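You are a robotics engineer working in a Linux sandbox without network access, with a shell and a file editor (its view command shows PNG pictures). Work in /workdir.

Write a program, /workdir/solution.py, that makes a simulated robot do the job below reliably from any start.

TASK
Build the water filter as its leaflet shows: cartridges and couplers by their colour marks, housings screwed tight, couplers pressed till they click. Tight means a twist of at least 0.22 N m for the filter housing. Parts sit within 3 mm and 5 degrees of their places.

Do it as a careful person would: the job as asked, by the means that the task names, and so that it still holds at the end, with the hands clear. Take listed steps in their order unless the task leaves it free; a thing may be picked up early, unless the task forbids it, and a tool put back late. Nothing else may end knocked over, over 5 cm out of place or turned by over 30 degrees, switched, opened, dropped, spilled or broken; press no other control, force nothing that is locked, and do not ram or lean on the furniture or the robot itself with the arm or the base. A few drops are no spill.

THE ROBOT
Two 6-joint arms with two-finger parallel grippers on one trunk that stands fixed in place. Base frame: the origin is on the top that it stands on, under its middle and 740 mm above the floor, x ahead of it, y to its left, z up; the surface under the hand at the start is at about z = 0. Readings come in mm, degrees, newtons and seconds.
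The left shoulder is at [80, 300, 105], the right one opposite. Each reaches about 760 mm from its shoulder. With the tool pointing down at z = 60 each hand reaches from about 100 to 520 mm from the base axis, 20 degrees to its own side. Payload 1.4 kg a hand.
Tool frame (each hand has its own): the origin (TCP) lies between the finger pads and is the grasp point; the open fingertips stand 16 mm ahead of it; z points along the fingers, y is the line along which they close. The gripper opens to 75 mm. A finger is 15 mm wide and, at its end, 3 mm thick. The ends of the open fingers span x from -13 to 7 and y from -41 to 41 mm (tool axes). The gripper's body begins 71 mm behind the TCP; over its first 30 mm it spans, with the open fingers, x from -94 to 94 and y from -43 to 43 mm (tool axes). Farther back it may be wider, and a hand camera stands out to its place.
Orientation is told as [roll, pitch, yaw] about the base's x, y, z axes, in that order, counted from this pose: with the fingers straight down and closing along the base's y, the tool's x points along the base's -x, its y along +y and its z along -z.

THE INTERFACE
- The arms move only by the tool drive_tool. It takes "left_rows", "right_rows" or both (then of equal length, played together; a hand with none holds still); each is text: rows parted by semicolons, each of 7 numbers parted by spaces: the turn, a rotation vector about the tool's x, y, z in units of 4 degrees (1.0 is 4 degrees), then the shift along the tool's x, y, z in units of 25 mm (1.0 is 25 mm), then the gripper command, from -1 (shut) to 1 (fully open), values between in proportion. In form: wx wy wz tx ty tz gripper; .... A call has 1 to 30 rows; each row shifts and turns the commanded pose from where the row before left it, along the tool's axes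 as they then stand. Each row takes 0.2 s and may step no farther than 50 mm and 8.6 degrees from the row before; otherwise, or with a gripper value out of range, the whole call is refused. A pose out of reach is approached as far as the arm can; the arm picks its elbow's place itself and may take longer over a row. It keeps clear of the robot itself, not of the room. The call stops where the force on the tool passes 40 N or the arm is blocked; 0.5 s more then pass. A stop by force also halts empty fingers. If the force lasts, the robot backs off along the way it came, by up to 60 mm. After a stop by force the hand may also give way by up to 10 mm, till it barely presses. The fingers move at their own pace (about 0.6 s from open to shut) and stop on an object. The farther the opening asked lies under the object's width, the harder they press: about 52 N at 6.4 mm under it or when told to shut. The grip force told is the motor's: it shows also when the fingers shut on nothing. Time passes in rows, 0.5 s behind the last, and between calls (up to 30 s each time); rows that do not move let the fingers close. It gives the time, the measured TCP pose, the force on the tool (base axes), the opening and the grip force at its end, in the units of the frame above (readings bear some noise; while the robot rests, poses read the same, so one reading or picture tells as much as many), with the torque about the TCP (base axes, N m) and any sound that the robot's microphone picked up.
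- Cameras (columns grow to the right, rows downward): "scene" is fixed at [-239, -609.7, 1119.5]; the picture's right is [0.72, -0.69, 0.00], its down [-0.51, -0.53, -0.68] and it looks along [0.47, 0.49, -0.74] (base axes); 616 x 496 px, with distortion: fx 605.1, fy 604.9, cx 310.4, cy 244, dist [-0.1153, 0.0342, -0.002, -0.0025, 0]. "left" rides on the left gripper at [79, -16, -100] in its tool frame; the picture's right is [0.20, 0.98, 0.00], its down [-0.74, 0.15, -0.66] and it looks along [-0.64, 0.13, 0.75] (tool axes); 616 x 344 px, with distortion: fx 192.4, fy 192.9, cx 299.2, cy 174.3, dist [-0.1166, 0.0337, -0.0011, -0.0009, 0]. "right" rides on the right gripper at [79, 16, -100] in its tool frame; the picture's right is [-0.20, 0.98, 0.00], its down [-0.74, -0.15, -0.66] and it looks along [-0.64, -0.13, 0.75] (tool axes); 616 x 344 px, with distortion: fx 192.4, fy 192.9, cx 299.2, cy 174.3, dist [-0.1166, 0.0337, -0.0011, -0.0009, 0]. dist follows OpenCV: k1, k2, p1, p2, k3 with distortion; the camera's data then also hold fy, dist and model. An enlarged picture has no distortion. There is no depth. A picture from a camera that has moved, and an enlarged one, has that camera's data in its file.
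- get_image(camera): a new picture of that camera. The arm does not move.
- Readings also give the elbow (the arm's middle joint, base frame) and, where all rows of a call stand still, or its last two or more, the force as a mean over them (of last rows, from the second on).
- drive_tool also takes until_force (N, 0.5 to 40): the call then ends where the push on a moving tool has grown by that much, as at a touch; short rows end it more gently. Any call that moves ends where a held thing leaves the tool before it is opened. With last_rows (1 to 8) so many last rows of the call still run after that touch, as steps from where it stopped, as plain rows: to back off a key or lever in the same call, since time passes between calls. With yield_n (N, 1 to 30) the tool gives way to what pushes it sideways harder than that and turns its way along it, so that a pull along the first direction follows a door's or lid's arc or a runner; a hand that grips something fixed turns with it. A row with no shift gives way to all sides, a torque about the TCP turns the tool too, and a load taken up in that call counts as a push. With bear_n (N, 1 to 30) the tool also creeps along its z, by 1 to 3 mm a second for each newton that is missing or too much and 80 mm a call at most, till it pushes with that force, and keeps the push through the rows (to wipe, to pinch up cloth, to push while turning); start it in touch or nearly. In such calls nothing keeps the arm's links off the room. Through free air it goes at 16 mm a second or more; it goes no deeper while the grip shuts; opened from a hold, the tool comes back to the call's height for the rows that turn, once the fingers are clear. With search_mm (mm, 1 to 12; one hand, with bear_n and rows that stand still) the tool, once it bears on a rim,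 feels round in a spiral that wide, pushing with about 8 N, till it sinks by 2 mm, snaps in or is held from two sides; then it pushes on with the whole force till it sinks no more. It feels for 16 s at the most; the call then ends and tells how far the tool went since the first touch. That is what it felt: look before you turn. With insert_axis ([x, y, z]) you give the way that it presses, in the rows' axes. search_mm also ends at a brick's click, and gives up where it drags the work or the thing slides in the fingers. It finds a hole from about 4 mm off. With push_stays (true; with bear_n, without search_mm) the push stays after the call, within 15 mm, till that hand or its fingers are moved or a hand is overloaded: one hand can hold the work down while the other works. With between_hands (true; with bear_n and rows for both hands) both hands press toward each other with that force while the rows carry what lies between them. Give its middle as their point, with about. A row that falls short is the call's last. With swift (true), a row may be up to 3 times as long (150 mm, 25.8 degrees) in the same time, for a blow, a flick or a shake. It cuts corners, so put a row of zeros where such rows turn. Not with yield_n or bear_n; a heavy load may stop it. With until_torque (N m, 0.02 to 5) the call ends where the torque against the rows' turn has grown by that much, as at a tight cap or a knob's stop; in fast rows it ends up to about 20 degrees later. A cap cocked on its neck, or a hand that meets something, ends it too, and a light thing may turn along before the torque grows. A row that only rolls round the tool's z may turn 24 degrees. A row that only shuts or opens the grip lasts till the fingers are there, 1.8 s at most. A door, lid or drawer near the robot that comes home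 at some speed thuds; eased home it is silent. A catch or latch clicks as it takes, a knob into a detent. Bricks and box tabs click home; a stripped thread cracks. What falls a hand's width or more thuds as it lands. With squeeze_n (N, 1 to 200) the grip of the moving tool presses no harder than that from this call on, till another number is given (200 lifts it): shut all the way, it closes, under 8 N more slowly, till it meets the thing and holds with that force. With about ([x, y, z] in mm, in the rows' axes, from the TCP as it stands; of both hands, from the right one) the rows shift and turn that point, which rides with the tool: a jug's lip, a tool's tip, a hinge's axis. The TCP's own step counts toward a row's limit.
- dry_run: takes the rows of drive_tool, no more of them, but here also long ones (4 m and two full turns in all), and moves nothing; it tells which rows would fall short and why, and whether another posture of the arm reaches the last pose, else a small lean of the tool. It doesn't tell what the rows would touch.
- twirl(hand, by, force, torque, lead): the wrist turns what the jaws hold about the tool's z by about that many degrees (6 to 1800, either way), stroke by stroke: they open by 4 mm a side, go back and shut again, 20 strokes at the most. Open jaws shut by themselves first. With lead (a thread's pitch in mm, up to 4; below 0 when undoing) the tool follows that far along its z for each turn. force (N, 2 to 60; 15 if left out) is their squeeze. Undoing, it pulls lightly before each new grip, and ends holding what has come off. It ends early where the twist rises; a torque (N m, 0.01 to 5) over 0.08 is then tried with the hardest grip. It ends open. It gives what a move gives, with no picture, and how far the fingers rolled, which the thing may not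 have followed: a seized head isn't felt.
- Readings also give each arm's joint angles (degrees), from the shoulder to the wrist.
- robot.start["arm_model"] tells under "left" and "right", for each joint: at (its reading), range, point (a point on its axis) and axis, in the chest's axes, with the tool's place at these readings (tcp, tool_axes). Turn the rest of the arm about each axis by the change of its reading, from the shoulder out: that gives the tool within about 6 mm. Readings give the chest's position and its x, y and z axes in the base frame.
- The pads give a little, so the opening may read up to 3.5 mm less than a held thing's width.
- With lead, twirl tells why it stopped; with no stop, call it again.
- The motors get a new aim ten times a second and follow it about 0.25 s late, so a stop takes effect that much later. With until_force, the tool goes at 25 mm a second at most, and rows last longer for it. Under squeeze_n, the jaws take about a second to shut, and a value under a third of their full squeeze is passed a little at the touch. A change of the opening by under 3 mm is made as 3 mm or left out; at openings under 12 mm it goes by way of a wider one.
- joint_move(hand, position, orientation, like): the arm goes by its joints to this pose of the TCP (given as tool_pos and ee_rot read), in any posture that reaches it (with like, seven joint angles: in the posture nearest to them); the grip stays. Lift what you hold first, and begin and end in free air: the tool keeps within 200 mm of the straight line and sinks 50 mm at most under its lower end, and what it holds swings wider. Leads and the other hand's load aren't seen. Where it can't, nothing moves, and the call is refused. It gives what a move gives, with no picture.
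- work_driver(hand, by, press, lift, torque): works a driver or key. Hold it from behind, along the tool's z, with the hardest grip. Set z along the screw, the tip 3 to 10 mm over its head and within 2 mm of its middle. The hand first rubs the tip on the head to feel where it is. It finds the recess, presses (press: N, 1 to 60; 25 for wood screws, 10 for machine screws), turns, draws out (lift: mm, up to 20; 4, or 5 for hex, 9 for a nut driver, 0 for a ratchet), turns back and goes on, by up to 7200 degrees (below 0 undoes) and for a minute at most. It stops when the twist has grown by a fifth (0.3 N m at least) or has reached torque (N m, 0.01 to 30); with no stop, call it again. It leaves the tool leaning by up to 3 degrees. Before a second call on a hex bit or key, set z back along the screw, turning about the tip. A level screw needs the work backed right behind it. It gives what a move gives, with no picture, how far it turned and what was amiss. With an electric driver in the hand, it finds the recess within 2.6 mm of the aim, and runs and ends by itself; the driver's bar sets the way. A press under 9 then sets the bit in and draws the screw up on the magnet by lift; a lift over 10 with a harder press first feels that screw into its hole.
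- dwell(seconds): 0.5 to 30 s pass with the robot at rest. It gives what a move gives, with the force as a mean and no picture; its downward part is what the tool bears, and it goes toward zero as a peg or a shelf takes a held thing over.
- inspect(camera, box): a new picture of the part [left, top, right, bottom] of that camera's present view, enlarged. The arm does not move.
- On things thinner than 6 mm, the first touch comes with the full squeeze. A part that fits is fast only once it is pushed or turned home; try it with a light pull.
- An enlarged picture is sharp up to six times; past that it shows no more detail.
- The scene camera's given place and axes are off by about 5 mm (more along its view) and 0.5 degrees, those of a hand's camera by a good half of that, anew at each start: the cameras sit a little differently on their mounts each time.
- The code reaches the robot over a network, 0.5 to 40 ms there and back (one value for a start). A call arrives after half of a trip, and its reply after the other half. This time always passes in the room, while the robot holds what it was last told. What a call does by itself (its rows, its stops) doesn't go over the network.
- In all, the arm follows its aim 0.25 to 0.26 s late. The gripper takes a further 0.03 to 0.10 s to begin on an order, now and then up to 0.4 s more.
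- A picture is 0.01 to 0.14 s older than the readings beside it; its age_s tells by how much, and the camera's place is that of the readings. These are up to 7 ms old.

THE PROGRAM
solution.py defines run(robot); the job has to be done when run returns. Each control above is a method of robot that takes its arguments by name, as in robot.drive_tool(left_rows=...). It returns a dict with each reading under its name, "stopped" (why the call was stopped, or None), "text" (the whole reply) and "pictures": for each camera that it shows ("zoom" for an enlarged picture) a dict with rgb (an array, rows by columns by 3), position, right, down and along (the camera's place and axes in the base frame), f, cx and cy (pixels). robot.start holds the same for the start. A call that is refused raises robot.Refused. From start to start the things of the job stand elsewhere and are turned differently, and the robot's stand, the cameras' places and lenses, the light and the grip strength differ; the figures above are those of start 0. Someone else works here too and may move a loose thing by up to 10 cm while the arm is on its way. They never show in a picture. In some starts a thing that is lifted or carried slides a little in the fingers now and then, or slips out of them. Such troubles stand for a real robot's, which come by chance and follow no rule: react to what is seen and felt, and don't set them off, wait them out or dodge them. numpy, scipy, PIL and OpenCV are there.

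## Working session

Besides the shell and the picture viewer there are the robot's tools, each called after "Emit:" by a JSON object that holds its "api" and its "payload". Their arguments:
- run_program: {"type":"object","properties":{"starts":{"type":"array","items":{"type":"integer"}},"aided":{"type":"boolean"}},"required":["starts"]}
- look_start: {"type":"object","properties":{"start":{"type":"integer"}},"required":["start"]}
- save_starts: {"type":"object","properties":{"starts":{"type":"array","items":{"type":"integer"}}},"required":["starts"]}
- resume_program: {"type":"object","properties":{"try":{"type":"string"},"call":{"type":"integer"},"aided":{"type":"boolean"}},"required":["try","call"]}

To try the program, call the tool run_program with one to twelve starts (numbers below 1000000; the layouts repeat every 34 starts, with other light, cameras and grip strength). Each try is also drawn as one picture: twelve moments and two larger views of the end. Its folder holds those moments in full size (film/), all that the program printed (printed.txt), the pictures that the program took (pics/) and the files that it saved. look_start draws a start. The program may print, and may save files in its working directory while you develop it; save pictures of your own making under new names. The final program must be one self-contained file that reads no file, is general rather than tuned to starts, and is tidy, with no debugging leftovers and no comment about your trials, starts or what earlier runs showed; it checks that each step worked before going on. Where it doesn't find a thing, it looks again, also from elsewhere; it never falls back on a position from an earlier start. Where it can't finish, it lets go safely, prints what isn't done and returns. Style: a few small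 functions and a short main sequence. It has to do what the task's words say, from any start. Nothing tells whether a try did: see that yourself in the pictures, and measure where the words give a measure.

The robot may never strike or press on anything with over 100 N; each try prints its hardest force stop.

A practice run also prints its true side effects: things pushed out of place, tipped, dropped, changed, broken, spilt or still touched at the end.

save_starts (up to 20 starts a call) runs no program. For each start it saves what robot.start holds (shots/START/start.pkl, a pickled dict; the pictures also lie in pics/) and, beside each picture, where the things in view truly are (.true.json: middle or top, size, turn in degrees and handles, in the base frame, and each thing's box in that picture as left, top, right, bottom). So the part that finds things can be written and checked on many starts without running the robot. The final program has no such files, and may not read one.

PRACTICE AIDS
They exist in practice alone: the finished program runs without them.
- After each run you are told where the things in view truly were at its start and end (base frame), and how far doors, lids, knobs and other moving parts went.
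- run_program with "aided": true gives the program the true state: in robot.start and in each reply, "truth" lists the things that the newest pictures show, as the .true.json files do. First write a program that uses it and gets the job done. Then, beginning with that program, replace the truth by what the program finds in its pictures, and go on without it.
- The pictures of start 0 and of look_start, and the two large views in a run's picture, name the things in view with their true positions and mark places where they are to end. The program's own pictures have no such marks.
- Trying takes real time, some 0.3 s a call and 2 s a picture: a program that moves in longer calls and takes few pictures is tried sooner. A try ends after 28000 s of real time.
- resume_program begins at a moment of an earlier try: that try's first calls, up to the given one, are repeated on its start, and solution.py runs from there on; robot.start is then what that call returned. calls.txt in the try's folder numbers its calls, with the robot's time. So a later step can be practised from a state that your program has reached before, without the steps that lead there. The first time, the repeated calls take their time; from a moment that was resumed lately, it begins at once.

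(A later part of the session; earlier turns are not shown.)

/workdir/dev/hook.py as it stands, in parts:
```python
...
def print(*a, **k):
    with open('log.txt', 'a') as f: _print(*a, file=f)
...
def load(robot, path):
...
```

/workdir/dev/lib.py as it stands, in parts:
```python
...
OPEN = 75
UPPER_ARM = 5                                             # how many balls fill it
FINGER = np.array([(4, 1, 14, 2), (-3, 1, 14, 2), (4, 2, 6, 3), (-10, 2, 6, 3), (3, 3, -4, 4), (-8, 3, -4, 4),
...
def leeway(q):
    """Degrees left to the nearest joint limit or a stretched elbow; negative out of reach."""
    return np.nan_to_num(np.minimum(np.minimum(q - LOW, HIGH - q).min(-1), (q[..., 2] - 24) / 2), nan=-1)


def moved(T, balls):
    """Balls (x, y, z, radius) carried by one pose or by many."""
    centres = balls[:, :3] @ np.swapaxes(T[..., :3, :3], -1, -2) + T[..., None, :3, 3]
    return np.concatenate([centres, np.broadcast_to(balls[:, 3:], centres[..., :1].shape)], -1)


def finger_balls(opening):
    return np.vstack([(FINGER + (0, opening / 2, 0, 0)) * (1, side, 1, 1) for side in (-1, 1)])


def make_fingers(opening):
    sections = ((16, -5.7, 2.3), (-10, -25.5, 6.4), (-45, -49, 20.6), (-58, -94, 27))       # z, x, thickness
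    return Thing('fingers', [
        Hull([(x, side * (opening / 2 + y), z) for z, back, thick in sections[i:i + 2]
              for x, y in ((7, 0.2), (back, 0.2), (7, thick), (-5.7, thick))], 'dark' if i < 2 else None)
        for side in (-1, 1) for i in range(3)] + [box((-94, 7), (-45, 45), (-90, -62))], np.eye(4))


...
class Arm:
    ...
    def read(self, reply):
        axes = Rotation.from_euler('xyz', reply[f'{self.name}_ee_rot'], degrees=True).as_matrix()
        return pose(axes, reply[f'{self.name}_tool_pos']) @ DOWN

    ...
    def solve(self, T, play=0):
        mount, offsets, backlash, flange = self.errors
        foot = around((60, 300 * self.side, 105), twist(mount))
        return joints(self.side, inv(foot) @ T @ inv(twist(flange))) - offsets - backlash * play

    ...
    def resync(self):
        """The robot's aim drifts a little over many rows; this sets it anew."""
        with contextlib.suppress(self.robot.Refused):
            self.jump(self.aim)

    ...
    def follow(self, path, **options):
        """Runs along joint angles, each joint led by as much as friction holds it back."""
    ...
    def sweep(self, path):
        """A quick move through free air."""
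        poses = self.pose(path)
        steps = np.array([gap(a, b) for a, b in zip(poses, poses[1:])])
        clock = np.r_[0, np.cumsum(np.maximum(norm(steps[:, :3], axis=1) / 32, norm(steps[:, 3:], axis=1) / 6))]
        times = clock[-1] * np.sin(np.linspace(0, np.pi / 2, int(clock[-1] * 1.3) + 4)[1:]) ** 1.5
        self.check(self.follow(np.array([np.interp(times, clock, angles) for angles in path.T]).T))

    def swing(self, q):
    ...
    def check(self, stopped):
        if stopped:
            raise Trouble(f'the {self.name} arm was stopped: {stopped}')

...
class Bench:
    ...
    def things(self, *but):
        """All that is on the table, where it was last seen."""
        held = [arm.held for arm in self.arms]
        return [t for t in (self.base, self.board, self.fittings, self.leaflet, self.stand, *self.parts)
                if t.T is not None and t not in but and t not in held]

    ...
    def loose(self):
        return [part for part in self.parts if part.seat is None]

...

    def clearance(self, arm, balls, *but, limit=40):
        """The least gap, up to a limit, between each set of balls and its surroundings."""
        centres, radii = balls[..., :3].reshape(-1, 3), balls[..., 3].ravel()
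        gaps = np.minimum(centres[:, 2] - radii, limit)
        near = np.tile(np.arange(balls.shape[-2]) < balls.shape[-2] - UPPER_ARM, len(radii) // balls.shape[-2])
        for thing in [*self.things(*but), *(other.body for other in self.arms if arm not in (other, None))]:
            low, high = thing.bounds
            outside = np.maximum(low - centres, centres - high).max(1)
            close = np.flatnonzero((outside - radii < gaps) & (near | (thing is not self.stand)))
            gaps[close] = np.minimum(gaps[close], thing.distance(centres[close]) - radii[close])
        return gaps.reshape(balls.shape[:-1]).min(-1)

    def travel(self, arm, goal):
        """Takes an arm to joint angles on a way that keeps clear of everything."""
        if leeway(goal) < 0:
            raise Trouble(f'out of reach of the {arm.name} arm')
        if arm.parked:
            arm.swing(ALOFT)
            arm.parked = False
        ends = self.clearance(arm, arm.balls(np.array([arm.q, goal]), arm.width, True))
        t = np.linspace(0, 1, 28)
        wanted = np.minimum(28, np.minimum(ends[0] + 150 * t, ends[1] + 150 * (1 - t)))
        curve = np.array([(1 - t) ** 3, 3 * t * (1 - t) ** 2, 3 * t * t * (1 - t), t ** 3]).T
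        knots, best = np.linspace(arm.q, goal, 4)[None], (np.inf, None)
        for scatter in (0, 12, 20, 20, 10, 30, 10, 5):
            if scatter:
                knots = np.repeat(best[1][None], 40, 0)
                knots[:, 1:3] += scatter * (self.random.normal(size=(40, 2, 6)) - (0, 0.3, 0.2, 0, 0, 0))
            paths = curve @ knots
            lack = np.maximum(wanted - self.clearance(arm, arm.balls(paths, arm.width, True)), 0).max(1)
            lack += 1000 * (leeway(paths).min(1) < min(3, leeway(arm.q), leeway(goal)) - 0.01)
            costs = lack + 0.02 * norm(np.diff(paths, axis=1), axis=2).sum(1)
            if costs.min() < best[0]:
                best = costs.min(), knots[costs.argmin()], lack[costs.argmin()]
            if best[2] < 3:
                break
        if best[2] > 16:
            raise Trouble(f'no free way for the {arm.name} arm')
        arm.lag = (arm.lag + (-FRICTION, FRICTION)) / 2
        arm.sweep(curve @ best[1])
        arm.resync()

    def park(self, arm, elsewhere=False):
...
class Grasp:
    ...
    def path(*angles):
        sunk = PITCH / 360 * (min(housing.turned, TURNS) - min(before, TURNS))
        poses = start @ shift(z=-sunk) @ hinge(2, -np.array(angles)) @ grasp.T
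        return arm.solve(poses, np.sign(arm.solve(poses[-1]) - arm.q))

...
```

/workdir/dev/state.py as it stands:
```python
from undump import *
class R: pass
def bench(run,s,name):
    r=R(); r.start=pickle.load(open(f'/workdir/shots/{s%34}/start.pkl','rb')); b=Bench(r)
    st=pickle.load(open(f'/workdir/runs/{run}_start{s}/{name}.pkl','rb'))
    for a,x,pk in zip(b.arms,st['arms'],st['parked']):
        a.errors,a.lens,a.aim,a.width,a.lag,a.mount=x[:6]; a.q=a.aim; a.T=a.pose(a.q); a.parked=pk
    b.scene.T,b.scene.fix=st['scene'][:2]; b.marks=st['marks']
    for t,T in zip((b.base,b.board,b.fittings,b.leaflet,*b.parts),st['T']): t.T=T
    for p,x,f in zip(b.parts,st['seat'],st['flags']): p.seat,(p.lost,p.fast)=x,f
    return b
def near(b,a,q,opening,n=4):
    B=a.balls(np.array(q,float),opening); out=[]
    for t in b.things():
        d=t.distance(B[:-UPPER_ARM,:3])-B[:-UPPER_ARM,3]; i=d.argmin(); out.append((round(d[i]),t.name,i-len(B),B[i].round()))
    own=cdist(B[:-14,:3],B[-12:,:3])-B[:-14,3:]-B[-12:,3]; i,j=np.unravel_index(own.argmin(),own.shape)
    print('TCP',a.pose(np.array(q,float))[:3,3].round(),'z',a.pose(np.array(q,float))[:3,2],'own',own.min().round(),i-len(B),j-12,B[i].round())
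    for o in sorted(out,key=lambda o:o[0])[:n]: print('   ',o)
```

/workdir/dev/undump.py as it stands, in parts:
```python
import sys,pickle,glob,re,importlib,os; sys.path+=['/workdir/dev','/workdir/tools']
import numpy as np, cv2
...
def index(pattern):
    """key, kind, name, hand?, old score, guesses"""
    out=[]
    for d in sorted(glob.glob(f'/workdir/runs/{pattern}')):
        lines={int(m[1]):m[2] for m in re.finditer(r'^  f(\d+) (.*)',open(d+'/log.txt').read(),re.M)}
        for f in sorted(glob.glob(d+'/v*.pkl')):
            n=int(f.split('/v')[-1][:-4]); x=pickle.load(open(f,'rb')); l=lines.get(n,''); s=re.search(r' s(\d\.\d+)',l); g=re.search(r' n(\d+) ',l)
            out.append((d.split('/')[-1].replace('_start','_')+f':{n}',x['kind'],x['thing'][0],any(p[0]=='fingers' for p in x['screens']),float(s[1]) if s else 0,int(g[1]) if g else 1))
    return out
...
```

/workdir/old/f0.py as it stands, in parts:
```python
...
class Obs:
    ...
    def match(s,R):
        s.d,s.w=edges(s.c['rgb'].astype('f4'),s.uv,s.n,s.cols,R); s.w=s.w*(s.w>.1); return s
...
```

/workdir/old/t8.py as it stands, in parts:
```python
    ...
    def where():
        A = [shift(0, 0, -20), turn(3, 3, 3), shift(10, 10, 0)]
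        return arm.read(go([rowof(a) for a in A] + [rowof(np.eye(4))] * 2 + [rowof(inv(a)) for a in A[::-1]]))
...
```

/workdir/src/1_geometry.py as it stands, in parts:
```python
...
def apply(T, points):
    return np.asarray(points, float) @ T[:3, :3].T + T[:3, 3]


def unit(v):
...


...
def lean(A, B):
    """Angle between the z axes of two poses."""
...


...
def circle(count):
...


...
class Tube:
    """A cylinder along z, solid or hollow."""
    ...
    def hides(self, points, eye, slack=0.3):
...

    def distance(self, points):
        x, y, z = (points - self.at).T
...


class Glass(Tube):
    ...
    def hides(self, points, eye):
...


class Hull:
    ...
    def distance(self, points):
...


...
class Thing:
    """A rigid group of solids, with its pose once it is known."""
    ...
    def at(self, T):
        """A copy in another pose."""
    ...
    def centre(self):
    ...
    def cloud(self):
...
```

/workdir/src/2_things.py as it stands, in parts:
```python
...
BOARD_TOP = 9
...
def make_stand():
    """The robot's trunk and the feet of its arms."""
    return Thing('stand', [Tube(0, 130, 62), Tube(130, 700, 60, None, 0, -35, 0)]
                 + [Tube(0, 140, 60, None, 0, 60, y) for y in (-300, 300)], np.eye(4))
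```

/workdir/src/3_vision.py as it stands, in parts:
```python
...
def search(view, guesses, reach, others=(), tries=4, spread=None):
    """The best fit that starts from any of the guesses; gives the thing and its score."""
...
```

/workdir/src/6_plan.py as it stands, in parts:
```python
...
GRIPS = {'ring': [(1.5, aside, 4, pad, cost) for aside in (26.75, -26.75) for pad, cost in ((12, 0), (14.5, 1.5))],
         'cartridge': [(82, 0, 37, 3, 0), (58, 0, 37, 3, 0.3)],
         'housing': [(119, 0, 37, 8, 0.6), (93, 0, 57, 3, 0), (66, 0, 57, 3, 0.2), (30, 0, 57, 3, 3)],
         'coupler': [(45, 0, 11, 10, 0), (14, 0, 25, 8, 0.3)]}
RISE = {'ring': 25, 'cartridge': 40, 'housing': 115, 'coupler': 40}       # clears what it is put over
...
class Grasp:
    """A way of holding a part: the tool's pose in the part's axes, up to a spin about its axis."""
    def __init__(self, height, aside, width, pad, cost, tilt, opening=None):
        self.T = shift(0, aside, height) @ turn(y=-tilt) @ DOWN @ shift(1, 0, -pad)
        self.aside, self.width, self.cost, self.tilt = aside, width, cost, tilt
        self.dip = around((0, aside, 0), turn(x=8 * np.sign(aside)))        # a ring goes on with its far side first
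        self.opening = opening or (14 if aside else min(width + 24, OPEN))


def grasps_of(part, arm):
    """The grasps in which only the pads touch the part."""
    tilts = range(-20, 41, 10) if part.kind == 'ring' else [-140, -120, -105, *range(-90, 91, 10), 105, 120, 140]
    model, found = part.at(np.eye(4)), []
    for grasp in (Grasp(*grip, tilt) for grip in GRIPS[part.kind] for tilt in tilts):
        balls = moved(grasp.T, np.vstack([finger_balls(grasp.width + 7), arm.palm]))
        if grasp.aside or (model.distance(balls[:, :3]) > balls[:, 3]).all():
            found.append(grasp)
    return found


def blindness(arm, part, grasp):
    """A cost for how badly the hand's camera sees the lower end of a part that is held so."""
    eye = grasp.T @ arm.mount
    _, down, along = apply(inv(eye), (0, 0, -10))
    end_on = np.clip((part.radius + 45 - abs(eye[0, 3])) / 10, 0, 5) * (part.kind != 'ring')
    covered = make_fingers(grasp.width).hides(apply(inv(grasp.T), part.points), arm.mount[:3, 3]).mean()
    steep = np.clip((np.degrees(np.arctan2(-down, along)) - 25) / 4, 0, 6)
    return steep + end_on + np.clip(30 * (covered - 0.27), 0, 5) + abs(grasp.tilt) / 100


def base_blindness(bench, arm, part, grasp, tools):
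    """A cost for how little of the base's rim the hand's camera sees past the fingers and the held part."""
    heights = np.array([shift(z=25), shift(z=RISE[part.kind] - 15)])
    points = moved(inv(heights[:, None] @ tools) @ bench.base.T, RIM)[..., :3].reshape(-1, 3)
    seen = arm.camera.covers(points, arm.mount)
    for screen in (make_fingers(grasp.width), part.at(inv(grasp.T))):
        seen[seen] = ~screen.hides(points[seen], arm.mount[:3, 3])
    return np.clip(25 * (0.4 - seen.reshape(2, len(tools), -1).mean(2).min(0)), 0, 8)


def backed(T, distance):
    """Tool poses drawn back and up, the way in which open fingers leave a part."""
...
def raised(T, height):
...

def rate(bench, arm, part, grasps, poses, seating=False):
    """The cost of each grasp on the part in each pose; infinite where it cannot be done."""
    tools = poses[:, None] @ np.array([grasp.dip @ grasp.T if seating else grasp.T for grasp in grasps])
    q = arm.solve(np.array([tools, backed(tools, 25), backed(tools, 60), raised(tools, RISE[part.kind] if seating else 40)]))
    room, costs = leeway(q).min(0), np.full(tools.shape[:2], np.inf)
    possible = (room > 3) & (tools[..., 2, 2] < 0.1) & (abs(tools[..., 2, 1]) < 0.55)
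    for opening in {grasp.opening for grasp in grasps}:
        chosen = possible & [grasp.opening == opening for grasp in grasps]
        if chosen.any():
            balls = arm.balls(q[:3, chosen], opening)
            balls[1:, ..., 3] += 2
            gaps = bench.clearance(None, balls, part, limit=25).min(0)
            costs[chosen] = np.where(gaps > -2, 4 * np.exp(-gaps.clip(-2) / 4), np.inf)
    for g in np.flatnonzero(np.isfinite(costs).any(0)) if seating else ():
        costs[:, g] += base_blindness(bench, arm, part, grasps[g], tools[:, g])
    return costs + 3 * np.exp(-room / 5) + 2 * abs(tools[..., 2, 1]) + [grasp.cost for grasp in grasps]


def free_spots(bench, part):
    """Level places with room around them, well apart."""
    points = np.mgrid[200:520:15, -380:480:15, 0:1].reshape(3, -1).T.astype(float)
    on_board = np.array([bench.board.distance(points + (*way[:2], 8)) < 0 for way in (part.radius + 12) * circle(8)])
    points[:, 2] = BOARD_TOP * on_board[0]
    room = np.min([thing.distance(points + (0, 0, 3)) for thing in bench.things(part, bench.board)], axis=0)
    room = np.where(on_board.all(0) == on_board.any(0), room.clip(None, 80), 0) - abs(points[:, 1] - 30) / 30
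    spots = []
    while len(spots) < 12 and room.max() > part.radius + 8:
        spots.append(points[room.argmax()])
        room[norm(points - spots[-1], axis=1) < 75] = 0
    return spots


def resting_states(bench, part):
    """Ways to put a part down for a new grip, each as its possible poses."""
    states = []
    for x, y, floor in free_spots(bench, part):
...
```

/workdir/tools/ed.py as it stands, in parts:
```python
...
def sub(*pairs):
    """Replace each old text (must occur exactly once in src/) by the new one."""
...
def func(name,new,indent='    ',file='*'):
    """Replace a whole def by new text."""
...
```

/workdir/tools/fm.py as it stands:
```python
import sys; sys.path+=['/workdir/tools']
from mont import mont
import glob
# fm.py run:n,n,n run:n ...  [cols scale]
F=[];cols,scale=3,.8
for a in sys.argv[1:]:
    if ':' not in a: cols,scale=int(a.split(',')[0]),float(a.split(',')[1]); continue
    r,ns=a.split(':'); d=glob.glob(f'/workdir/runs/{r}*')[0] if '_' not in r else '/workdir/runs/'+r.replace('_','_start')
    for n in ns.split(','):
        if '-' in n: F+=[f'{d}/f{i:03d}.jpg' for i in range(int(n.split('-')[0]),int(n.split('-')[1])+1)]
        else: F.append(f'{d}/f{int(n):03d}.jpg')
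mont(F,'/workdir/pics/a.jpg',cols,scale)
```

```bash
cd /workdir && cat > /tmp/a.py <<'E'
import sys; sys.path+=['/workdir/dev']
from undump import *
rows=[]
for d in sorted(glob.glob('/workdir/runs/04[45]_start*')):
    txt=open(d+'/log.txt').read()
    for blk in re.split(r'\n(?=\[\d+s cpu\d+\] )',txt):
        if not re.match(r'\[\d+s cpu\d+\] carry .* seat',blk): continue
        head=blk.split('\n')[0]; m=re.search(r'carry (\w+ \w+).*(left|right) h(-?\d+) tilt (-?\d+)',head)
        F=re.findall(r'  f(\d+) base s(\d\.\d+) change \[(.*?)\]',blk.split('relax')[0])
        if not F: continue
        n=int(F[-1][0]); x=pickle.load(open(f'{d}/v{n:03d}.pkl','rb')); eye=apply(inv(x['thing'][2]),x['T'][:3,3])
        ch=np.array([[float(v) for v in f[2].split()] for f in F])
        ok='sits' in blk and 'True' in blk.split('sits')[-1]
        S=re.findall(r'settle (\S+) ',blk.split('held')[-1] if 0 else blk.split('relax')[0].split('base',1)[1])
        rows.append((m[1].split()[1],round(eye[2]),d[-10:].replace('start',''),m[3],m[4],len(F),[f[1] for f in F][-1],norm(ch[1:,:2],axis=1).round(1).tolist(),S,ok))
for r in sorted(rows):
    if r[0]!='ring' and (r[1]<95 or not r[-1] or r[5]>4): print(*r)
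print(collections.Counter((r[0],r[-1]) for r in rows))
for r in rows:
    if r[0]=='ring' and (not r[-1] or r[5]>3): print(*r)
E
python3 /tmp/a.py | sed "s/'//g"
```

```text
cartridge 115 45_12 60 40 4 0.58 [2.8, 1.8, 0.3] [5.0, 2.6, 1.8, 0.8] False
coupler 23 45_30 17 60 4 0.34 [1.2, 1.1, 3.9] [5.0, 4.2, 5.7, 4.6] False
coupler 25 044_1 47 70 3 0.44 [2.3, 0.3] [10.3, 2.9, 0.8] True
coupler 26 045_0 47 70 4 0.51 [5.6, 3.7, 4.0] [12.2, 7.5, 3.6, 1.5] True
coupler 26 45_12 17 60 4 0.34 [10.7, 11.3, 11.0] [4.8, 9.7, 11.4, 11.4] False
coupler 30 45_30 17 60 4 0.40 [0.8, 0.3, 1.1] [5.7, 1.6, 1.5, 1.2] False
coupler 33 044_2 47 70 3 0.46 [1.8, 1.1] [3.5, 2.1, 1.2] True
coupler 34 044_6 47 70 4 0.46 [3.2, 3.2, 1.0] [4.5, 1.9, 1.4, 1.1] True
coupler 35 45_23 47 70 3 0.54 [1.8, 0.3] [6.9, 2.2, 0.5] True
coupler 36 044_2 47 70 4 0.48 [2.0, 2.6, 1.4] [4.7, 3.3, 4.9, 1.0] True
coupler 37 045_0 47 70 2 0.47 [0.9] [6.7, 1.3] True
coupler 42 044_3 47 70 2 0.56 [0.6] [5.6, 1.1] True
coupler 42 45_17 47 70 2 0.53 [1.2] [6.5, 1.0] True
coupler 42 45_21 47 70 3 0.47 [1.3, 0.9] [3.8, 2.7, 1.2] True
coupler 46 044_3 47 70 4 0.50 [3.8, 0.8, 1.1] [8.4, 3.8, 2.0, 1.3] True
coupler 58 45_23 49 60 4 0.58 [0.8, 2.1, 0.4] [5.1, 2.2, 2.0, 2.0] True
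coupler 62 044_5 49 60 2 0.46 [0.8] [4.9, 0.7] True
coupler 66 45_17 49 60 4 0.53 [0.6, 0.7, 0.8] [5.8, 2.5, 1.7, 0.9] True
coupler 82 45_26 51 50 3 0.52 [1.5, 0.7] [6.4, 1.8, 1.1] True
coupler 85 45_21 51 50 2 0.42 [1.5] [6.8, 0.9] True
housing 21 044_2 66 80 6 0.48 [4.7, 2.3, 3.2, 3.0, 0.4] [5.0, 8.0, 4.4, 4.0, 7.1, 1.0] True
housing 86 044_5 67 50 6 0.59 [1.6, 3.9, 2.0, 1.4, 1.0] [8.0, 2.1, 1.6, 1.6, 1.7, 2.2] False
housing 88 044_3 67 50 6 0.55 [0.6, 0.6, 1.7, 1.9, 1.7] [5.4, 0.8, 2.1, 1.3, 1.8, 1.3] False
housing 89 045_0 67 50 5 0.41 [2.3, 2.1, 1.0, 1.1] [5.9, 1.2, 4.6, 1.9, 0.9] True
housing 90 45_17 67 50 5 0.55 [1.6, 1.1, 2.2, 1.2] [6.4, 1.3, 5.6, 2.8, 0.9] True
housing 104 044_1 68 40 6 0.44 [2.9, 1.5, 1.8, 0.9, 0.8] [5.6, 2.4, 2.2, 1.9, 1.3, 1.7] True
housing 105 45_31 68 40 5 0.45 [0.8, 1.9, 1.7, 0.6] [5.4, 1.7, 3.7, 1.5, 1.0] True
housing 110 044_2 68 40 5 0.44 [0.4, 1.2, 2.0, 0.4] [5.0, 1.7, 3.6, 1.8, 0.8] True
housing 112 45_21 68 40 5 0.48 [1.1, 2.6, 3.1, 1.1] [5.8, 0.8, 4.1, 2.5, 1.2] True
housing 112 45_21 68 40 5 0.57 [2.1, 0.5, 1.5, 0.9] [6.1, 1.6, 3.4, 1.8, 0.6] True
housing 113 044_6 68 40 6 0.46 [1.6, 2.6, 2.2, 0.4, 0.6] [4.9, 0.7, 4.8, 2.1, 2.4, 0.6] True
housing 130 45_26 68 30 6 0.59 [2.5, 1.7, 1.2, 2.0, 0.9] [6.6, 2.2, 7.3, 1.9, 1.7, 0.9] True
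housing 132 45_23 68 30 6 0.55 [1.2, 1.8, 2.3, 2.1, 2.1] [5.2, 1.7, 2.3, 1.7, 2.5, 1.9] True
housing 135 044_5 68 30 6 0.56 [2.2, 2.6, 1.3, 0.9, 1.0] [4.8, 2.5, 3.8, 2.2, 1.4, 1.8] True
housing 137 044_0 68 30 6 0.47 [3.8, 3.8, 1.4, 1.3, 0.1] [6.4, 2.1, 5.9, 2.0, 1.6, 0.9] True
housing 137 45_12 68 30 5 0.53 [1.7, 1.1, 1.5, 0.4] [6.3, 0.9, 5.7, 1.8, 1.1] True
housing 138 045_0 68 30 5 0.47 [3.7, 2.7, 1.1, 0.7] [5.5, 2.0, 4.8, 1.7, 1.0] True
housing 191 044_5 68 -70 5 0.28 [0.9, 1.6, 1.3, 0.7] [5.7, 0.6, 1.4, 3.2, 0.6] True
housing 194 044_2 68 -70 6 0.53 [0.9, 1.7, 2.1, 0.2, 0.8] [9.9, 1.3, 4.5, 2.3, 2.6, 2.2] True
housing 213 45_17 95 -70 6 0.52 [0.7, 1.0, 2.1, 0.5, 1.2] [3.8, 6.7, 0.6, 6.3, 1.4, 0.9] True
housing 221 044_5 95 -70 6 0.48 [0.6, 0.9, 1.2, 0.1, 0.2] [7.3, 1.7, 1.9, 1.4, 2.0, 0.8] True
housing 222 45_21 95 -70 5 0.48 [1.8, 1.7, 1.6, 0.6] [5.8, 2.4, 1.4, 1.9, 0.9] True
housing 223 044_3 95 -70 5 0.50 [0.5, 0.5, 2.5, 0.4] [5.2, 1.7, 3.3, 2.3, 0.9] True
housing 229 044_1 95 -70 6 0.35 [3.3, 0.3, 2.5, 1.4, 0.1] [7.3, 3.3, 1.8, 1.5, 1.6, 0.9] True
housing 231 044_3 95 -60 5 0.51 [0.6, 0.8, 1.1, 0.4] [3.9, 0.9, 3.9, 1.9, 0.7] True
housing 233 45_30 95 -70 6 0.52 [0.5, 1.7, 2.9, 1.3, 0.3] [4.8, 1.6, 3.4, 3.9, 2.2, 0.7] True
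housing 236 45_31 95 -60 6 0.40 [2.0, 1.6, 2.7, 1.3, 0.4] [23.3, 27.7, 2.2, 3.1, 1.3, 1.2] True
housing 238 45_23 95 -70 5 0.53 [0.9, 0.7, 1.0, 0.1] [4.9, 2.4, 2.2, 3.8, 1.0] True
Counter({(ring, True): 47, (cartridge, True): 41, (housing, True): 38, (coupler, True): 19, (ring, False): 8, (coupler, False): 3, (housing, False): 2, (cartridge, False): 1})
ring 193 044_0 14 0 5 0.70 [1.4, 1.4, 1.5, 0.2] [6.0, 1.3, 1.4, 1.7, 2.8] True
ring 195 044_0 14 0 4 0.66 [1.2, 0.5, 1.4] [5.8, 1.9, 0.7, 2.8] True
ring 203 044_1 13 -10 4 0.68 [0.6, 0.4, 1.3] [7.3, 1.4, 1.1, 2.8] True
ring 192 044_1 14 0 4 0.68 [1.4, 0.5, 2.3] [8.9, 1.8, 0.5, 2.8] True
ring 189 044_1 14 0 4 0.71 [2.0, 1.0, 1.7] [7.3, 1.6, 1.0, 2.8] True
ring 186 044_2 16 0 4 0.63 [2.7, 1.4, 0.5] [5.6, 1.9, 1.1, 2.8] True
ring 189 044_2 14 0 4 0.60 [1.9, 1.5, 0.1] [6.3, 1.9, 0.9, 2.8] True
ring 198 044_3 14 0 5 0.72 [2.5, 1.7, 1.5, 4.2] [5.1, 3.2, 2.6, 1.5, 2.8] True
ring 201 044_3 14 0 5 0.69 [1.9, 0.5, 0.9, 3.2] [5.2, 1.9, 1.4, 1.6, 2.8] True
ring 190 044_5 14 0 4 0.54 [1.0, 0.5, 0.8] [6.0, 1.5, 0.9, 2.8] True
ring 186 044_5 14 0 4 0.67 [1.1, 0.7, 1.2] [5.3, 1.7, 1.3, 2.8] True
ring 194 044_6 14 0 4 0.74 [1.6, 0.2, 2.1] [7.3, 2.2, 0.4, 2.8] True
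ring 192 044_6 14 0 4 0.71 [1.9, 0.2, 1.5] [5.7, 1.8, 0.6, 2.8] True
ring 198 044_6 14 0 4 0.72 [2.3, 1.4, 1.2] [4.5, 2.3, 1.3, 2.8] True
ring 196 045_0 14 0 4 0.71 [1.6, 0.4, 0.9] [5.7, 1.6, 0.8, 2.8] True
ring 186 045_0 14 0 5 0.65 [1.1, 1.1, 1.2, 0.9] [5.7, 1.5, 1.7, 1.7, 2.8] True
ring 190 45_12 14 0 4 0.70 [1.4, 0.6, 1.6] [6.4, 1.3, 0.9, 2.8] True
ring 191 45_12 14 0 4 0.71 [1.8, 1.3, 1.2] [5.8, 2.2, 1.1, 2.8] True
ring 185 45_13 14 0 4 0.71 [1.6, 0.4, 2.4] [8.2, 1.4, 1.0, 2.8] False
ring 187 45_13 14 0 4 0.70 [1.3, 0.6, 0.3] [8.3, 2.1, 0.6, 2.8] True
ring 189 45_13 14 0 4 0.68 [1.3, 0.7, 0.7] [6.5, 1.5, 0.8, 2.8] False
ring 220 45_16 13 -10 5 0.72 [1.6, 0.4, 0.4, 1.3] [4.0, 1.6, 1.3, 0.9, 2.8] False
ring 194 45_16 14 0 4 0.65 [1.8, 1.1, 1.1] [6.1, 2.9, 1.3, 2.8] False
ring 192 45_16 14 0 5 0.69 [1.0, 0.9, 0.5, 1.5] [5.7, 2.7, 1.4, 1.6, 2.8] False
ring 191 45_17 14 0 5 0.71 [1.6, 0.4, 0.5, 1.0] [7.1, 2.6, 1.3, 0.9, 2.8] True
ring 192 45_17 14 0 4 0.71 [0.5, 0.8, 1.7] [7.2, 1.3, 0.8, 2.8] True
ring 190 45_21 14 0 4 0.63 [0.1, 0.4, 1.9] [10.1, 1.5, 0.8, 2.8] True
ring 195 45_21 14 0 5 0.71 [3.2, 2.1, 0.3, 1.4] [5.6, 2.7, 1.9, 0.9, 2.8] True
ring 154 45_21 15 20 4 0.63 [0.8, 0.1, 1.5] [5.7, 2.7, 0.7, 2.8] True
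ring 198 45_23 14 0 5 0.73 [1.2, 1.1, 0.9, 0.7] [6.5, 1.4, 1.6, 0.8, 2.8] True
ring 199 45_23 14 0 5 0.70 [1.8, 1.8, 1.6, 0.7] [6.3, 2.1, 1.9, 1.4, 2.8] True
ring 190 45_26 14 0 4 0.62 [2.1, 0.8, 0.7] [6.1, 2.0, 1.2, 2.8] True
ring 193 45_26 14 0 4 0.71 [2.2, 1.7, 1.0] [5.5, 1.8, 0.9, 2.8] True
ring 190 45_26 14 0 5 0.71 [2.0, 2.1, 1.3, 0.8] [4.8, 2.5, 2.0, 1.2, 2.8] True
ring 187 45_30 14 0 5 0.53 [1.9, 1.7, 0.8, 1.1] [5.6, 1.7, 1.4, 0.8, 2.8] True
ring 192 45_30 14 0 4 0.71 [2.9, 1.1, 1.6] [6.1, 2.5, 1.0, 2.8] True
ring 188 45_31 14 0 4 0.69 [1.7, 0.2, 1.3] [5.7, 1.4, 0.5, 2.8] True
ring 192 45_33 14 0 5 0.69 [0.2, 0.9, 0.8, 3.0] [5.9, 2.0, 2.1, 2.2, 2.8] False
ring 195 45_33 14 0 4 0.66 [0.4, 0.5, 3.2] [8.1, 1.3, 0.6, 2.8] False
ring 204 45_33 16 0 5 0.64 [0.8, 1.0, 1.3, 2.1] [7.8, 5.1, 5.2, 5.4, 2.8] False
ring 182 045_7 14 0 4 0.62 [1.8, 0.3, 1.9] [6.4, 1.6, 0.9, 2.8] True
ring 184 045_7 14 0 4 0.68 [1.7, 0.5, 1.9] [5.8, 1.5, 0.3, 2.8] True
```

```bash
cd /workdir && grep -n -A26 "carry blue coupler" runs/045_start12/log.txt | head -34 | cut -c1-140
```

```text
427:[1430s cpu111] carry blue coupler at [ 195. -311.   12.] up=False right h17 tilt 60 cost 4.9 seat
428-  f254 blue coupler n1 s0.61 at [ 192.7 -311.6   14.8] moved [-2.3 -1.1  2.6] lean 87.3
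429-     settle 15.2 0 miss [-1.6 -0.4 -0.3 -0.2 -0.1 -0.2]
430-  f255 blue coupler n1 s0.61 at [ 192.1 -310.9   14.6] moved [-0.6  0.6 -0.2] lean 90.5
431-     settle 7.8 1 miss [ 0.8 -0.   0.3 -0.6 -1.  -0.9]
432-  f256 held blue coupler s0.42 change [-1.1  0.1 -0.   0.   0.  -0. ] opening 22.6
433-  f257 held blue coupler s0.32 change [-0.8  0.5  0.1  0.  -0.  -0. ] opening 22.6
434-  f258 base s0.41 change [-0.5 -1.9  0.4 -0.3 -0.2  0.4]
435-     settle 4.8 5 miss [ 0.3  0.7  0.9 -0.2  1.3  0.9]
436-  f259 held blue coupler s0.31 change [-0.4  0.1  0.2  0.  -0.  -0. ] opening 22.6
437-  f260 base s0.35 change [ 1.8 10.5  2.3  1.1 -0.2  0.7]
438-     settle 9.7 1 miss [-0.1 -0.4  0.3 -0.1 -0.7  0.8]
439-  f261 held blue coupler s0.32 change [-0.3  0.3  0.1  0.   0.  -0. ] opening 22.6
440-  f262 base s0.41 change [ -0.9 -11.3   0.3  -0.2  -0.1  -0.7]
441-     settle 11.4 2 miss [-0.2 -0.  -0.3 -0.2 -0.3  0.7]
442-  f263 held blue coupler s0.33 change [ 0.2 -0.2 -0.  -0.   0.   0. ] opening 22.6
443-  f264 base s0.34 change [ 0.7 11.   0.7  0.7 -0.2  0.7]
444-     settle 11.4 3 miss [ 0.2 -0.6 -0.1 -0.1 -0.5  0.4]
445-   relax slip_on t=1504.5 p [ 422.6 -263.    61.3] F [1.4, 2.9, 5.6] M [-0.12, 0.07, -0.03] open 22.6 35.8 lead [-0.99  1.39  1.75  2.53
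446-  f265 base s0.43 change [-1.2 -9.8  0.2 -0.  -0.1 -0.5]
447-  f266 blue coupler n1 s0.06 at [ 417.6 -269.    65.8] moved [-0.8 -0.  -6.5] lean 0.0
448-    sits blue coupler False
449-[1510s] TROUBLE in carry: Trouble the blue coupler does not sit right < carry
450-[1510s cpu115] free_hand left
451-[1510s cpu115] free_hand right
452-   relax free_hand t=1510.1 p [ 406.9 -281.6  116.7] F [1.3, 3.9, -4.6] M [-0.09, 0.01, -0.08] open 48.6 0.0 lead [-0.42 -1.34 -0.74  0.
453-[1524s cpu115] find_base 
```

```bash
cd /workdir && python3 tools/fm.py 045_12:258,260,262,264 2,1.0
```

```text
(no output)
```

View /workdir/pics/a.jpg

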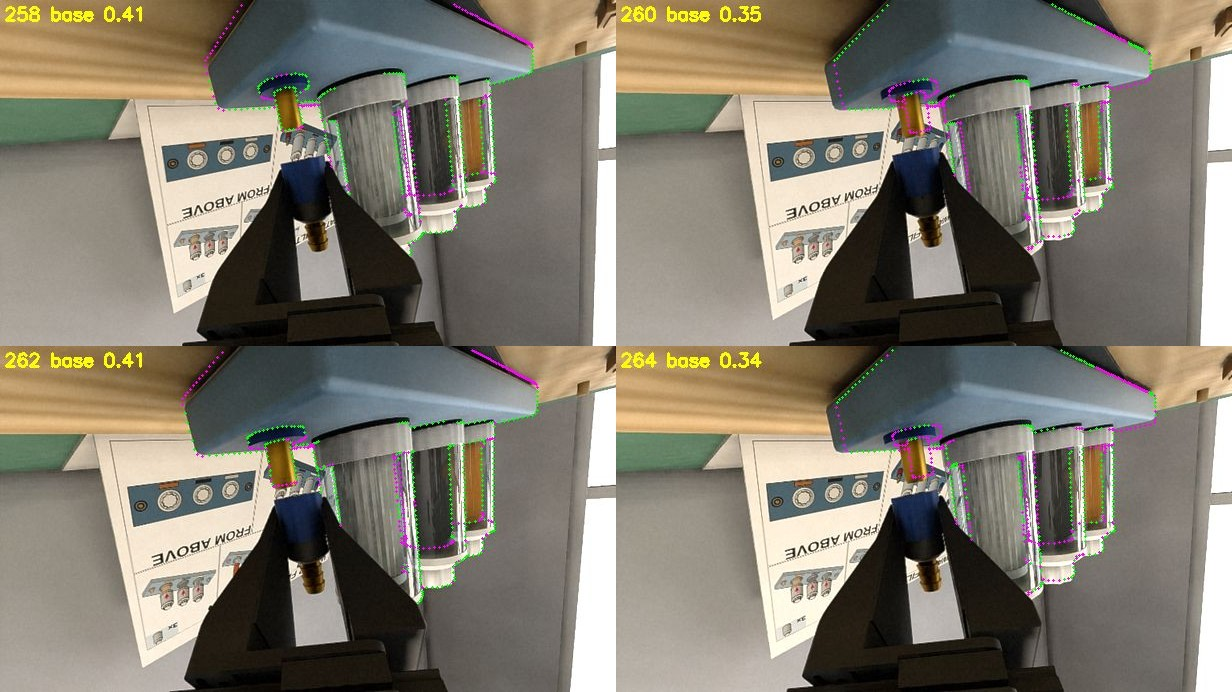

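```bash
cd /workdir && cat > /tmp/a.py <<'E'
import sys; sys.path+=['/workdir/dev']
from state import *
for d in sorted(glob.glob('/workdir/runs/04[45]_start*')):
    run,s=d.split('/')[-1].split('_start'); s=int(s)
    if run=='045' and s==0: continue
    S=sorted(glob.glob(d+'/s??.pkl'))
    if len(S)<4: continue
    b=bench(run,s,'s01'); B=[bench(run,s,x[-7:-4]) for x in S[1:6]]
    for i in (6,7,8):
        p=b.parts[i]
        if p.T is None or p.upright: continue
        r=unit(np.cross(p.T[:3,2],(0,0,1))); t=np.arange(0,400,2.)
        m=[t[np.argmax(b.board.distance((p.centre+sg*t[:,None]*r)*(1,1,0)+(0,0,8))>0)] for sg in (1,-1)]
        print(s,p.centre.round(),'ax',round(np.degrees(np.arctan2(p.T[1,2],p.T[0,2]))),'tilt',round(lean(p.T,np.eye(4))),'margin +%d -%d'%tuple(m),'roll',[None if x.parts[i].lost or x.parts[i].T is None else round((x.parts[i].centre-p.centre)@r) for x in B])
E
python3 /tmp/a.py
```

```text
0 [ 555. -186.   35.] ax 46 tilt 100 margin +0 -0 roll [0, 0, 0, 0, 0]
0 [ 406. -246.   38.] ax -15 tilt 90 margin +56 -0 roll [0, -52, -52, -52, -52]
1 [ 453. -353.   38.] ax -173 tilt 90 margin +0 -78 roll [0, -47, -47, -47, -47]
1 [ 299. -309.   38.] ax 111 tilt 90 margin +260 -100 roll [0, 43, 43, 43, 43]
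2 [ 320. -143.   38.] ax 10 tilt 90 margin +146 -0 roll [0, 0, 0, 0, 0]
2 [ 409. -247.   38.] ax 155 tilt 90 margin +326 -44 roll [0, 0, 0, 0, 0]
2 [ 489. -138.   38.] ax 126 tilt 90 margin +76 -252 roll [0, 0, 0, 0, 0]
3 [ 366. -356.   38.] ax 150 tilt 90 margin +346 -48 roll [0, 39, 39, 39, 39]
3 [ 454. -255.   38.] ax 14 tilt 90 margin +146 -0 roll [0, -48, -47, -47, -47]
3 [ 285. -196.   38.] ax -92 tilt 90 margin +82 -256 roll [0, 0, 0, 0, 0]
5 [ 403. -348.   38.] ax -158 tilt 90 margin +0 -58 roll [0, 0, 0, 0, 0]
5 [ 303. -292.   38.] ax -121 tilt 90 margin +108 -212 roll [0, 0, 0, 0, 0]
5 [ 511. -287.   37.] ax -19 tilt 90 margin +120 -106 roll [0, 0, 0, 0, 0]
6 [ 401. -170.   38.] ax -19 tilt 90 margin +196 -310 roll [0, 0, 0, 0, 0]
6 [ 349. -332.   37.] ax 103 tilt 89 margin +156 -106 roll [0, 0, 0, 0, 0]
6 [ 240. -246.   38.] ax 123 tilt 91 margin +310 -90 roll [0, 0, 0, 0, 0]
12 [ 242. -361.   37.] ax -8 tilt 89 margin +88 -0 roll [0, 22, 22, 22, 22]
12 [ 402. -375.   38.] ax -174 tilt 90 margin +0 -72 roll [0, 0, 0, 52, 52]
13 [ 418. -204.   38.] ax 7 tilt 90 margin +172 -0 roll [0, -40, -40, -40, -40]
16 [ 279. -328.   38.] ax 89 tilt 90 margin +246 -92 roll [0, 0, 0, 0, 0]
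16 [ 422. -382.   38.] ax -56 tilt 90 margin +162 -124 roll [0, 0, 0, 0, 0]
16 [ 383. -517.   38.] ax -102 tilt 105 margin +0 -0 roll [0, 0, 0, 0, 0]
17 [ 294. -270.   38.] ax -108 tilt 90 margin +94 -262 roll [0, 0, 0, 0, 0]
17 [ 545. -244.   36.] ax -146 tilt 87 margin +0 -0 roll [0, 0, 0, 0, 0]
17 [ 400. -317.   39.] ax -143 tilt 89 margin +328 -92 roll [2, -1, 2, 3, 2]
21 [ 293. -243.   38.] ax 64 tilt 90 margin +260 -84 roll [0, 0, 0, 0, 0]
21 [ 495. -307.   38.] ax -92 tilt 90 margin +278 -58 roll [0, 0, 0, 0, 0]
21 [ 581. -225.   29.] ax -86 tilt 90 margin +0 -0 roll [0, 0, 0, 0, 0]
23 [ 440. -321.   38.] ax -6 tilt 90 margin +82 -0 roll [0, 0, 0, 0, 0]
23 [ 560. -256.   34.] ax -66 tilt 98 margin +0 -0 roll [0, 0, 0, 0, 0]
23 [ 285. -289.   38.] ax -59 tilt 90 margin +90 -304 roll [0, 0, 0, 0, 0]
26 [ 365. -191.   38.] ax -13 tilt 90 margin +114 -0 roll [0, 0, 0, 0, 0]
26 [453. -86.  38.] ax -21 tilt 90 margin +232 -232 roll [0, 0, 0, 0, 0]
26 [ 296. -117.   38.] ax 47 tilt 90 margin +270 -132 roll [0, 0, 0, 0, 0]
30 [ 391. -377.   38.] ax 171 tilt 90 margin +0 -24 roll [0, 0, 0, 0, 0]
30 [ 319. -264.   38.] ax 100 tilt 90 margin +218 -124 roll [0, 0, 0, 0, 0]
30 [ 537. -271.   36.] ax 158 tilt 87 margin +0 -0 roll [0, 0, 0, 0, 0]
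31 [ 399. -380.   38.] ax -121 tilt 90 margin +236 -60 roll [0, None, None, None, None]
31 [ 268. -268.   38.] ax 144 tilt 90 margin +0 -124 roll [0, 52, 52, 52, 52]
33 [ 485. -113.   38.] ax 96 tilt 90 margin +24 -314 roll [0, -52, -52, -52, -52]
33 [ 327. -203.   38.] ax -127 tilt 90 margin +192 -92 roll [0, 3, 3, 3, 3]
7 [ 455. -359.   38.] ax 150 tilt 90 margin +160 -34 roll [0, None, None, None, None]
7 [ 326. -272.   38.] ax -64 tilt 90 margin +142 -232 roll [0, -3, -3, -3, -3]
7 [ 519. -257.   37.] ax 134 tilt 89 margin +22 -190 roll [0, -17, -17, -17, -17]
```

```bash
cd /workdir
python3 - <<'E'
import sys; sys.path+=['tools']
from ed import *
sub("""    return Thing('stand', [Tube(0, 130, 62), Tube(130, 700, 60, None, 0, -35, 0)]
                 + [Tube(0, 140, 60, None, 0, 60, y) for y in (-300, 300)], np.eye(4))""",
"""    return Thing('stand', [Tube(0, 140, 76), Tube(140, 700, 60, None, 0, -35, 0)]
                 + [Tube(0, 155, 75, None, 0, 60, y) for y in (-300, 300)], np.eye(4))""",
"""UPPER_ARM = 5                                             # how many balls fill it""",
"""UPPER_ARM, WHOLE_ARM = 5, 16                              # how many balls fill them""",
"""        self.check(self.follow(np.array([np.interp(times, clock, angles) for angles in path.T]).T))
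""","""        self.check(self.follow(np.array([np.interp(times, clock, angles) for angles in path.T]).T, give=10))
        self.resync()
""",
"""        arm.sweep(curve @ best[1])
        arm.resync()
""","""        arm.sweep(curve @ best[1])
""",
"min(width + 24, OPEN)","min(width + 18, OPEN)",
"(14, 0, 25, 8, 0.3)]}","(14, 0, 25, 8, 5)]}",
)
func('clearance','''
    def clearance(self, arm, balls, *but, limit=40):
        """The least gap, up to a limit, between each set of balls and its surroundings."""
        centres, radii = balls[..., :3].reshape(-1, 3), balls[..., 3].ravel()
        gaps = np.minimum(centres[:, 2] - radii, limit)
        near = np.tile(np.arange(balls.shape[-2]) < balls.shape[-2] - UPPER_ARM, len(radii) // balls.shape[-2])
        for thing in [*self.things(*but), *(other.body for other in self.arms if arm not in (other, None))]:
            low, high = thing.bounds
            outside = np.maximum(low - centres, centres - high).max(1)
            close = np.flatnonzero((outside - radii < gaps) & (near | (thing is not self.stand)))
            gaps[close] = np.minimum(gaps[close], thing.distance(centres[close]) - radii[close])
        hand, shoulder = balls[..., :-WHOLE_ARM, None, :], balls[..., None, -UPPER_ARM:-2, :]
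        own = norm(hand[..., :3] - shoulder[..., :3], axis=-1) - hand[..., 3] - shoulder[..., 3]
        return np.minimum(gaps.reshape(balls.shape[:-1]).min(-1), own.min((-1, -2)))
''')
func('grasps_of','''
def grasps_of(part, arm, bias=0):
    """The grasps in which only the pads touch the part; bias is added to their tilts."""
    tilts = np.arange(-20, 41, 10) if part.kind == 'ring' else np.arange(-140, 141, 10)
    model, found = part.at(np.eye(4)), []
    for grasp in (Grasp(*grip, tilt) for grip in GRIPS[part.kind] for tilt in tilts + bias):
        balls = moved(grasp.T, np.vstack([finger_balls(grasp.width + 7), arm.palm]))
        if grasp.aside or (model.distance(balls[:, :3]) > balls[:, 3]).all():
            found.append(grasp)
    return found
''','')
func('blindness','''
def blindness(arm, part, grasp):
    """A cost for how badly the hand's camera sees the lower end of a part that is held so."""
    eye = grasp.T @ arm.mount
    _, down, along = apply(inv(eye), (0, 0, -10))
    steep = np.clip((np.degrees(np.arctan2(-down, along)) - 25) / 4, 0, 6)
    flat = np.clip((35 - eye[2, 3]) / 20, 0, 4)
    end_on = np.clip((part.radius + 45 - abs(eye[0, 3])) / 10, 0, 5) * (part.kind != 'ring')
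    covered = make_fingers(grasp.width).hides(apply(inv(grasp.T), part.points), arm.mount[:3, 3]).mean()
    return steep + flat + end_on + np.clip(30 * (covered - 0.27), 0, 5) + abs(grasp.tilt) / 100


def screening(bench, arm, part, tools, targets):
    """A cost for other things that stand between the hand's camera and what it has to see."""
    eyes = (backed(tools, 25) @ arm.mount)[:, :3, 3]
    points = (targets + np.linspace(0.25, 0.85, 5)[:, None, None] * (eyes - targets)).reshape(-1, 3)
    gaps = [thing.distance(points) for thing in bench.things(part) if thing.cloud[:, 2].max() > 80]
    return np.clip((8 - np.min(gaps, axis=0).reshape(5, -1).min(0)) / 3, 0, 5)
''','')
func('rate','''
def rate(bench, arm, part, grasps, poses, seating=False):
    """The cost of each grasp on the part in each pose; infinite where it cannot be done."""
    tools = poses[:, None] @ np.array([grasp.dip @ grasp.T if seating else grasp.T for grasp in grasps])
    q = arm.solve(np.array([tools, backed(tools, 25), backed(tools, 60), raised(tools, RISE[part.kind] if seating else 40)]))
    room, costs = leeway(q).min(0), np.full(tools.shape[:2], np.inf)
    possible = (room > 3) & (tools[..., 2, 2] < 0.1) & (abs(tools[..., 2, 1]) < 0.55)
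    for opening in {grasp.opening for grasp in grasps}:
        chosen = possible & [grasp.opening == opening for grasp in grasps]
        if chosen.any():
            balls = arm.balls(q[:3, chosen], opening)
            balls[1:, ..., 3] += 2
            gaps = bench.clearance(None, balls, part, limit=25).min(0)
            costs[chosen] = np.where(gaps > -2, 4 * np.exp(-gaps.clip(-2) / 4), np.inf)
    if (possible := np.isfinite(costs)).any():
        targets = np.broadcast_to(raised(poses, 12)[:, None], tools.shape) if seating else tools
        costs[possible] += screening(bench, arm, part, tools[possible], targets[possible][:, :3, 3])
    for g in np.flatnonzero(possible.any(0)) if seating else ():
        costs[:, g] += base_blindness(bench, arm, part, grasps[g], tools[:, g])
    return costs + 3 * np.exp(-room / 5) + 2 * abs(tools[..., 2, 1]) + [grasp.cost for grasp in grasps]
''','')
func('free_spots','''
def free_spots(bench, part):
    """Level places with room around them, well apart, and out of the way of the parts that come first."""
    points = np.mgrid[200:520:15, -440:480:15, 0:1].reshape(3, -1).T.astype(float)
    on_board = np.array([bench.board.distance(points + (*way[:2], 8)) < 0 for way in (part.radius + 12) * circle(8)])
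    points[:, 2] = BOARD_TOP * on_board[0]
    sooner = [other for other in bench.loose() if KINDS.index(other.kind) < KINDS.index(part.kind)]
    room = np.min([thing.distance(points + (0, 0, 3)) - 70 * (thing in sooner)
                   for thing in bench.things(part, bench.board)], axis=0)
    room = np.where(on_board.all(0) == on_board.any(0), room.clip(None, 80), 0)
    room -= (room > part.radius + 8) * abs(points[:, 1] - bench.board.centre[1]) / 3000 * (room - part.radius - 8) * 10 / 5
    spots = []
    while len(spots) < 12 and room.max() > part.radius + 8:
        spots.append(points[room.argmax()])
        room[norm(points - spots[-1], axis=1) < 75] = 0
    return spots
''','')
E
grep -n "room -= " src/6_plan.py
```

```text
106:    room -= (room > part.radius + 8) * abs(points[:, 1] - bench.board.centre[1]) / 3000 * (room - part.radius - 8) * 10 / 5
```

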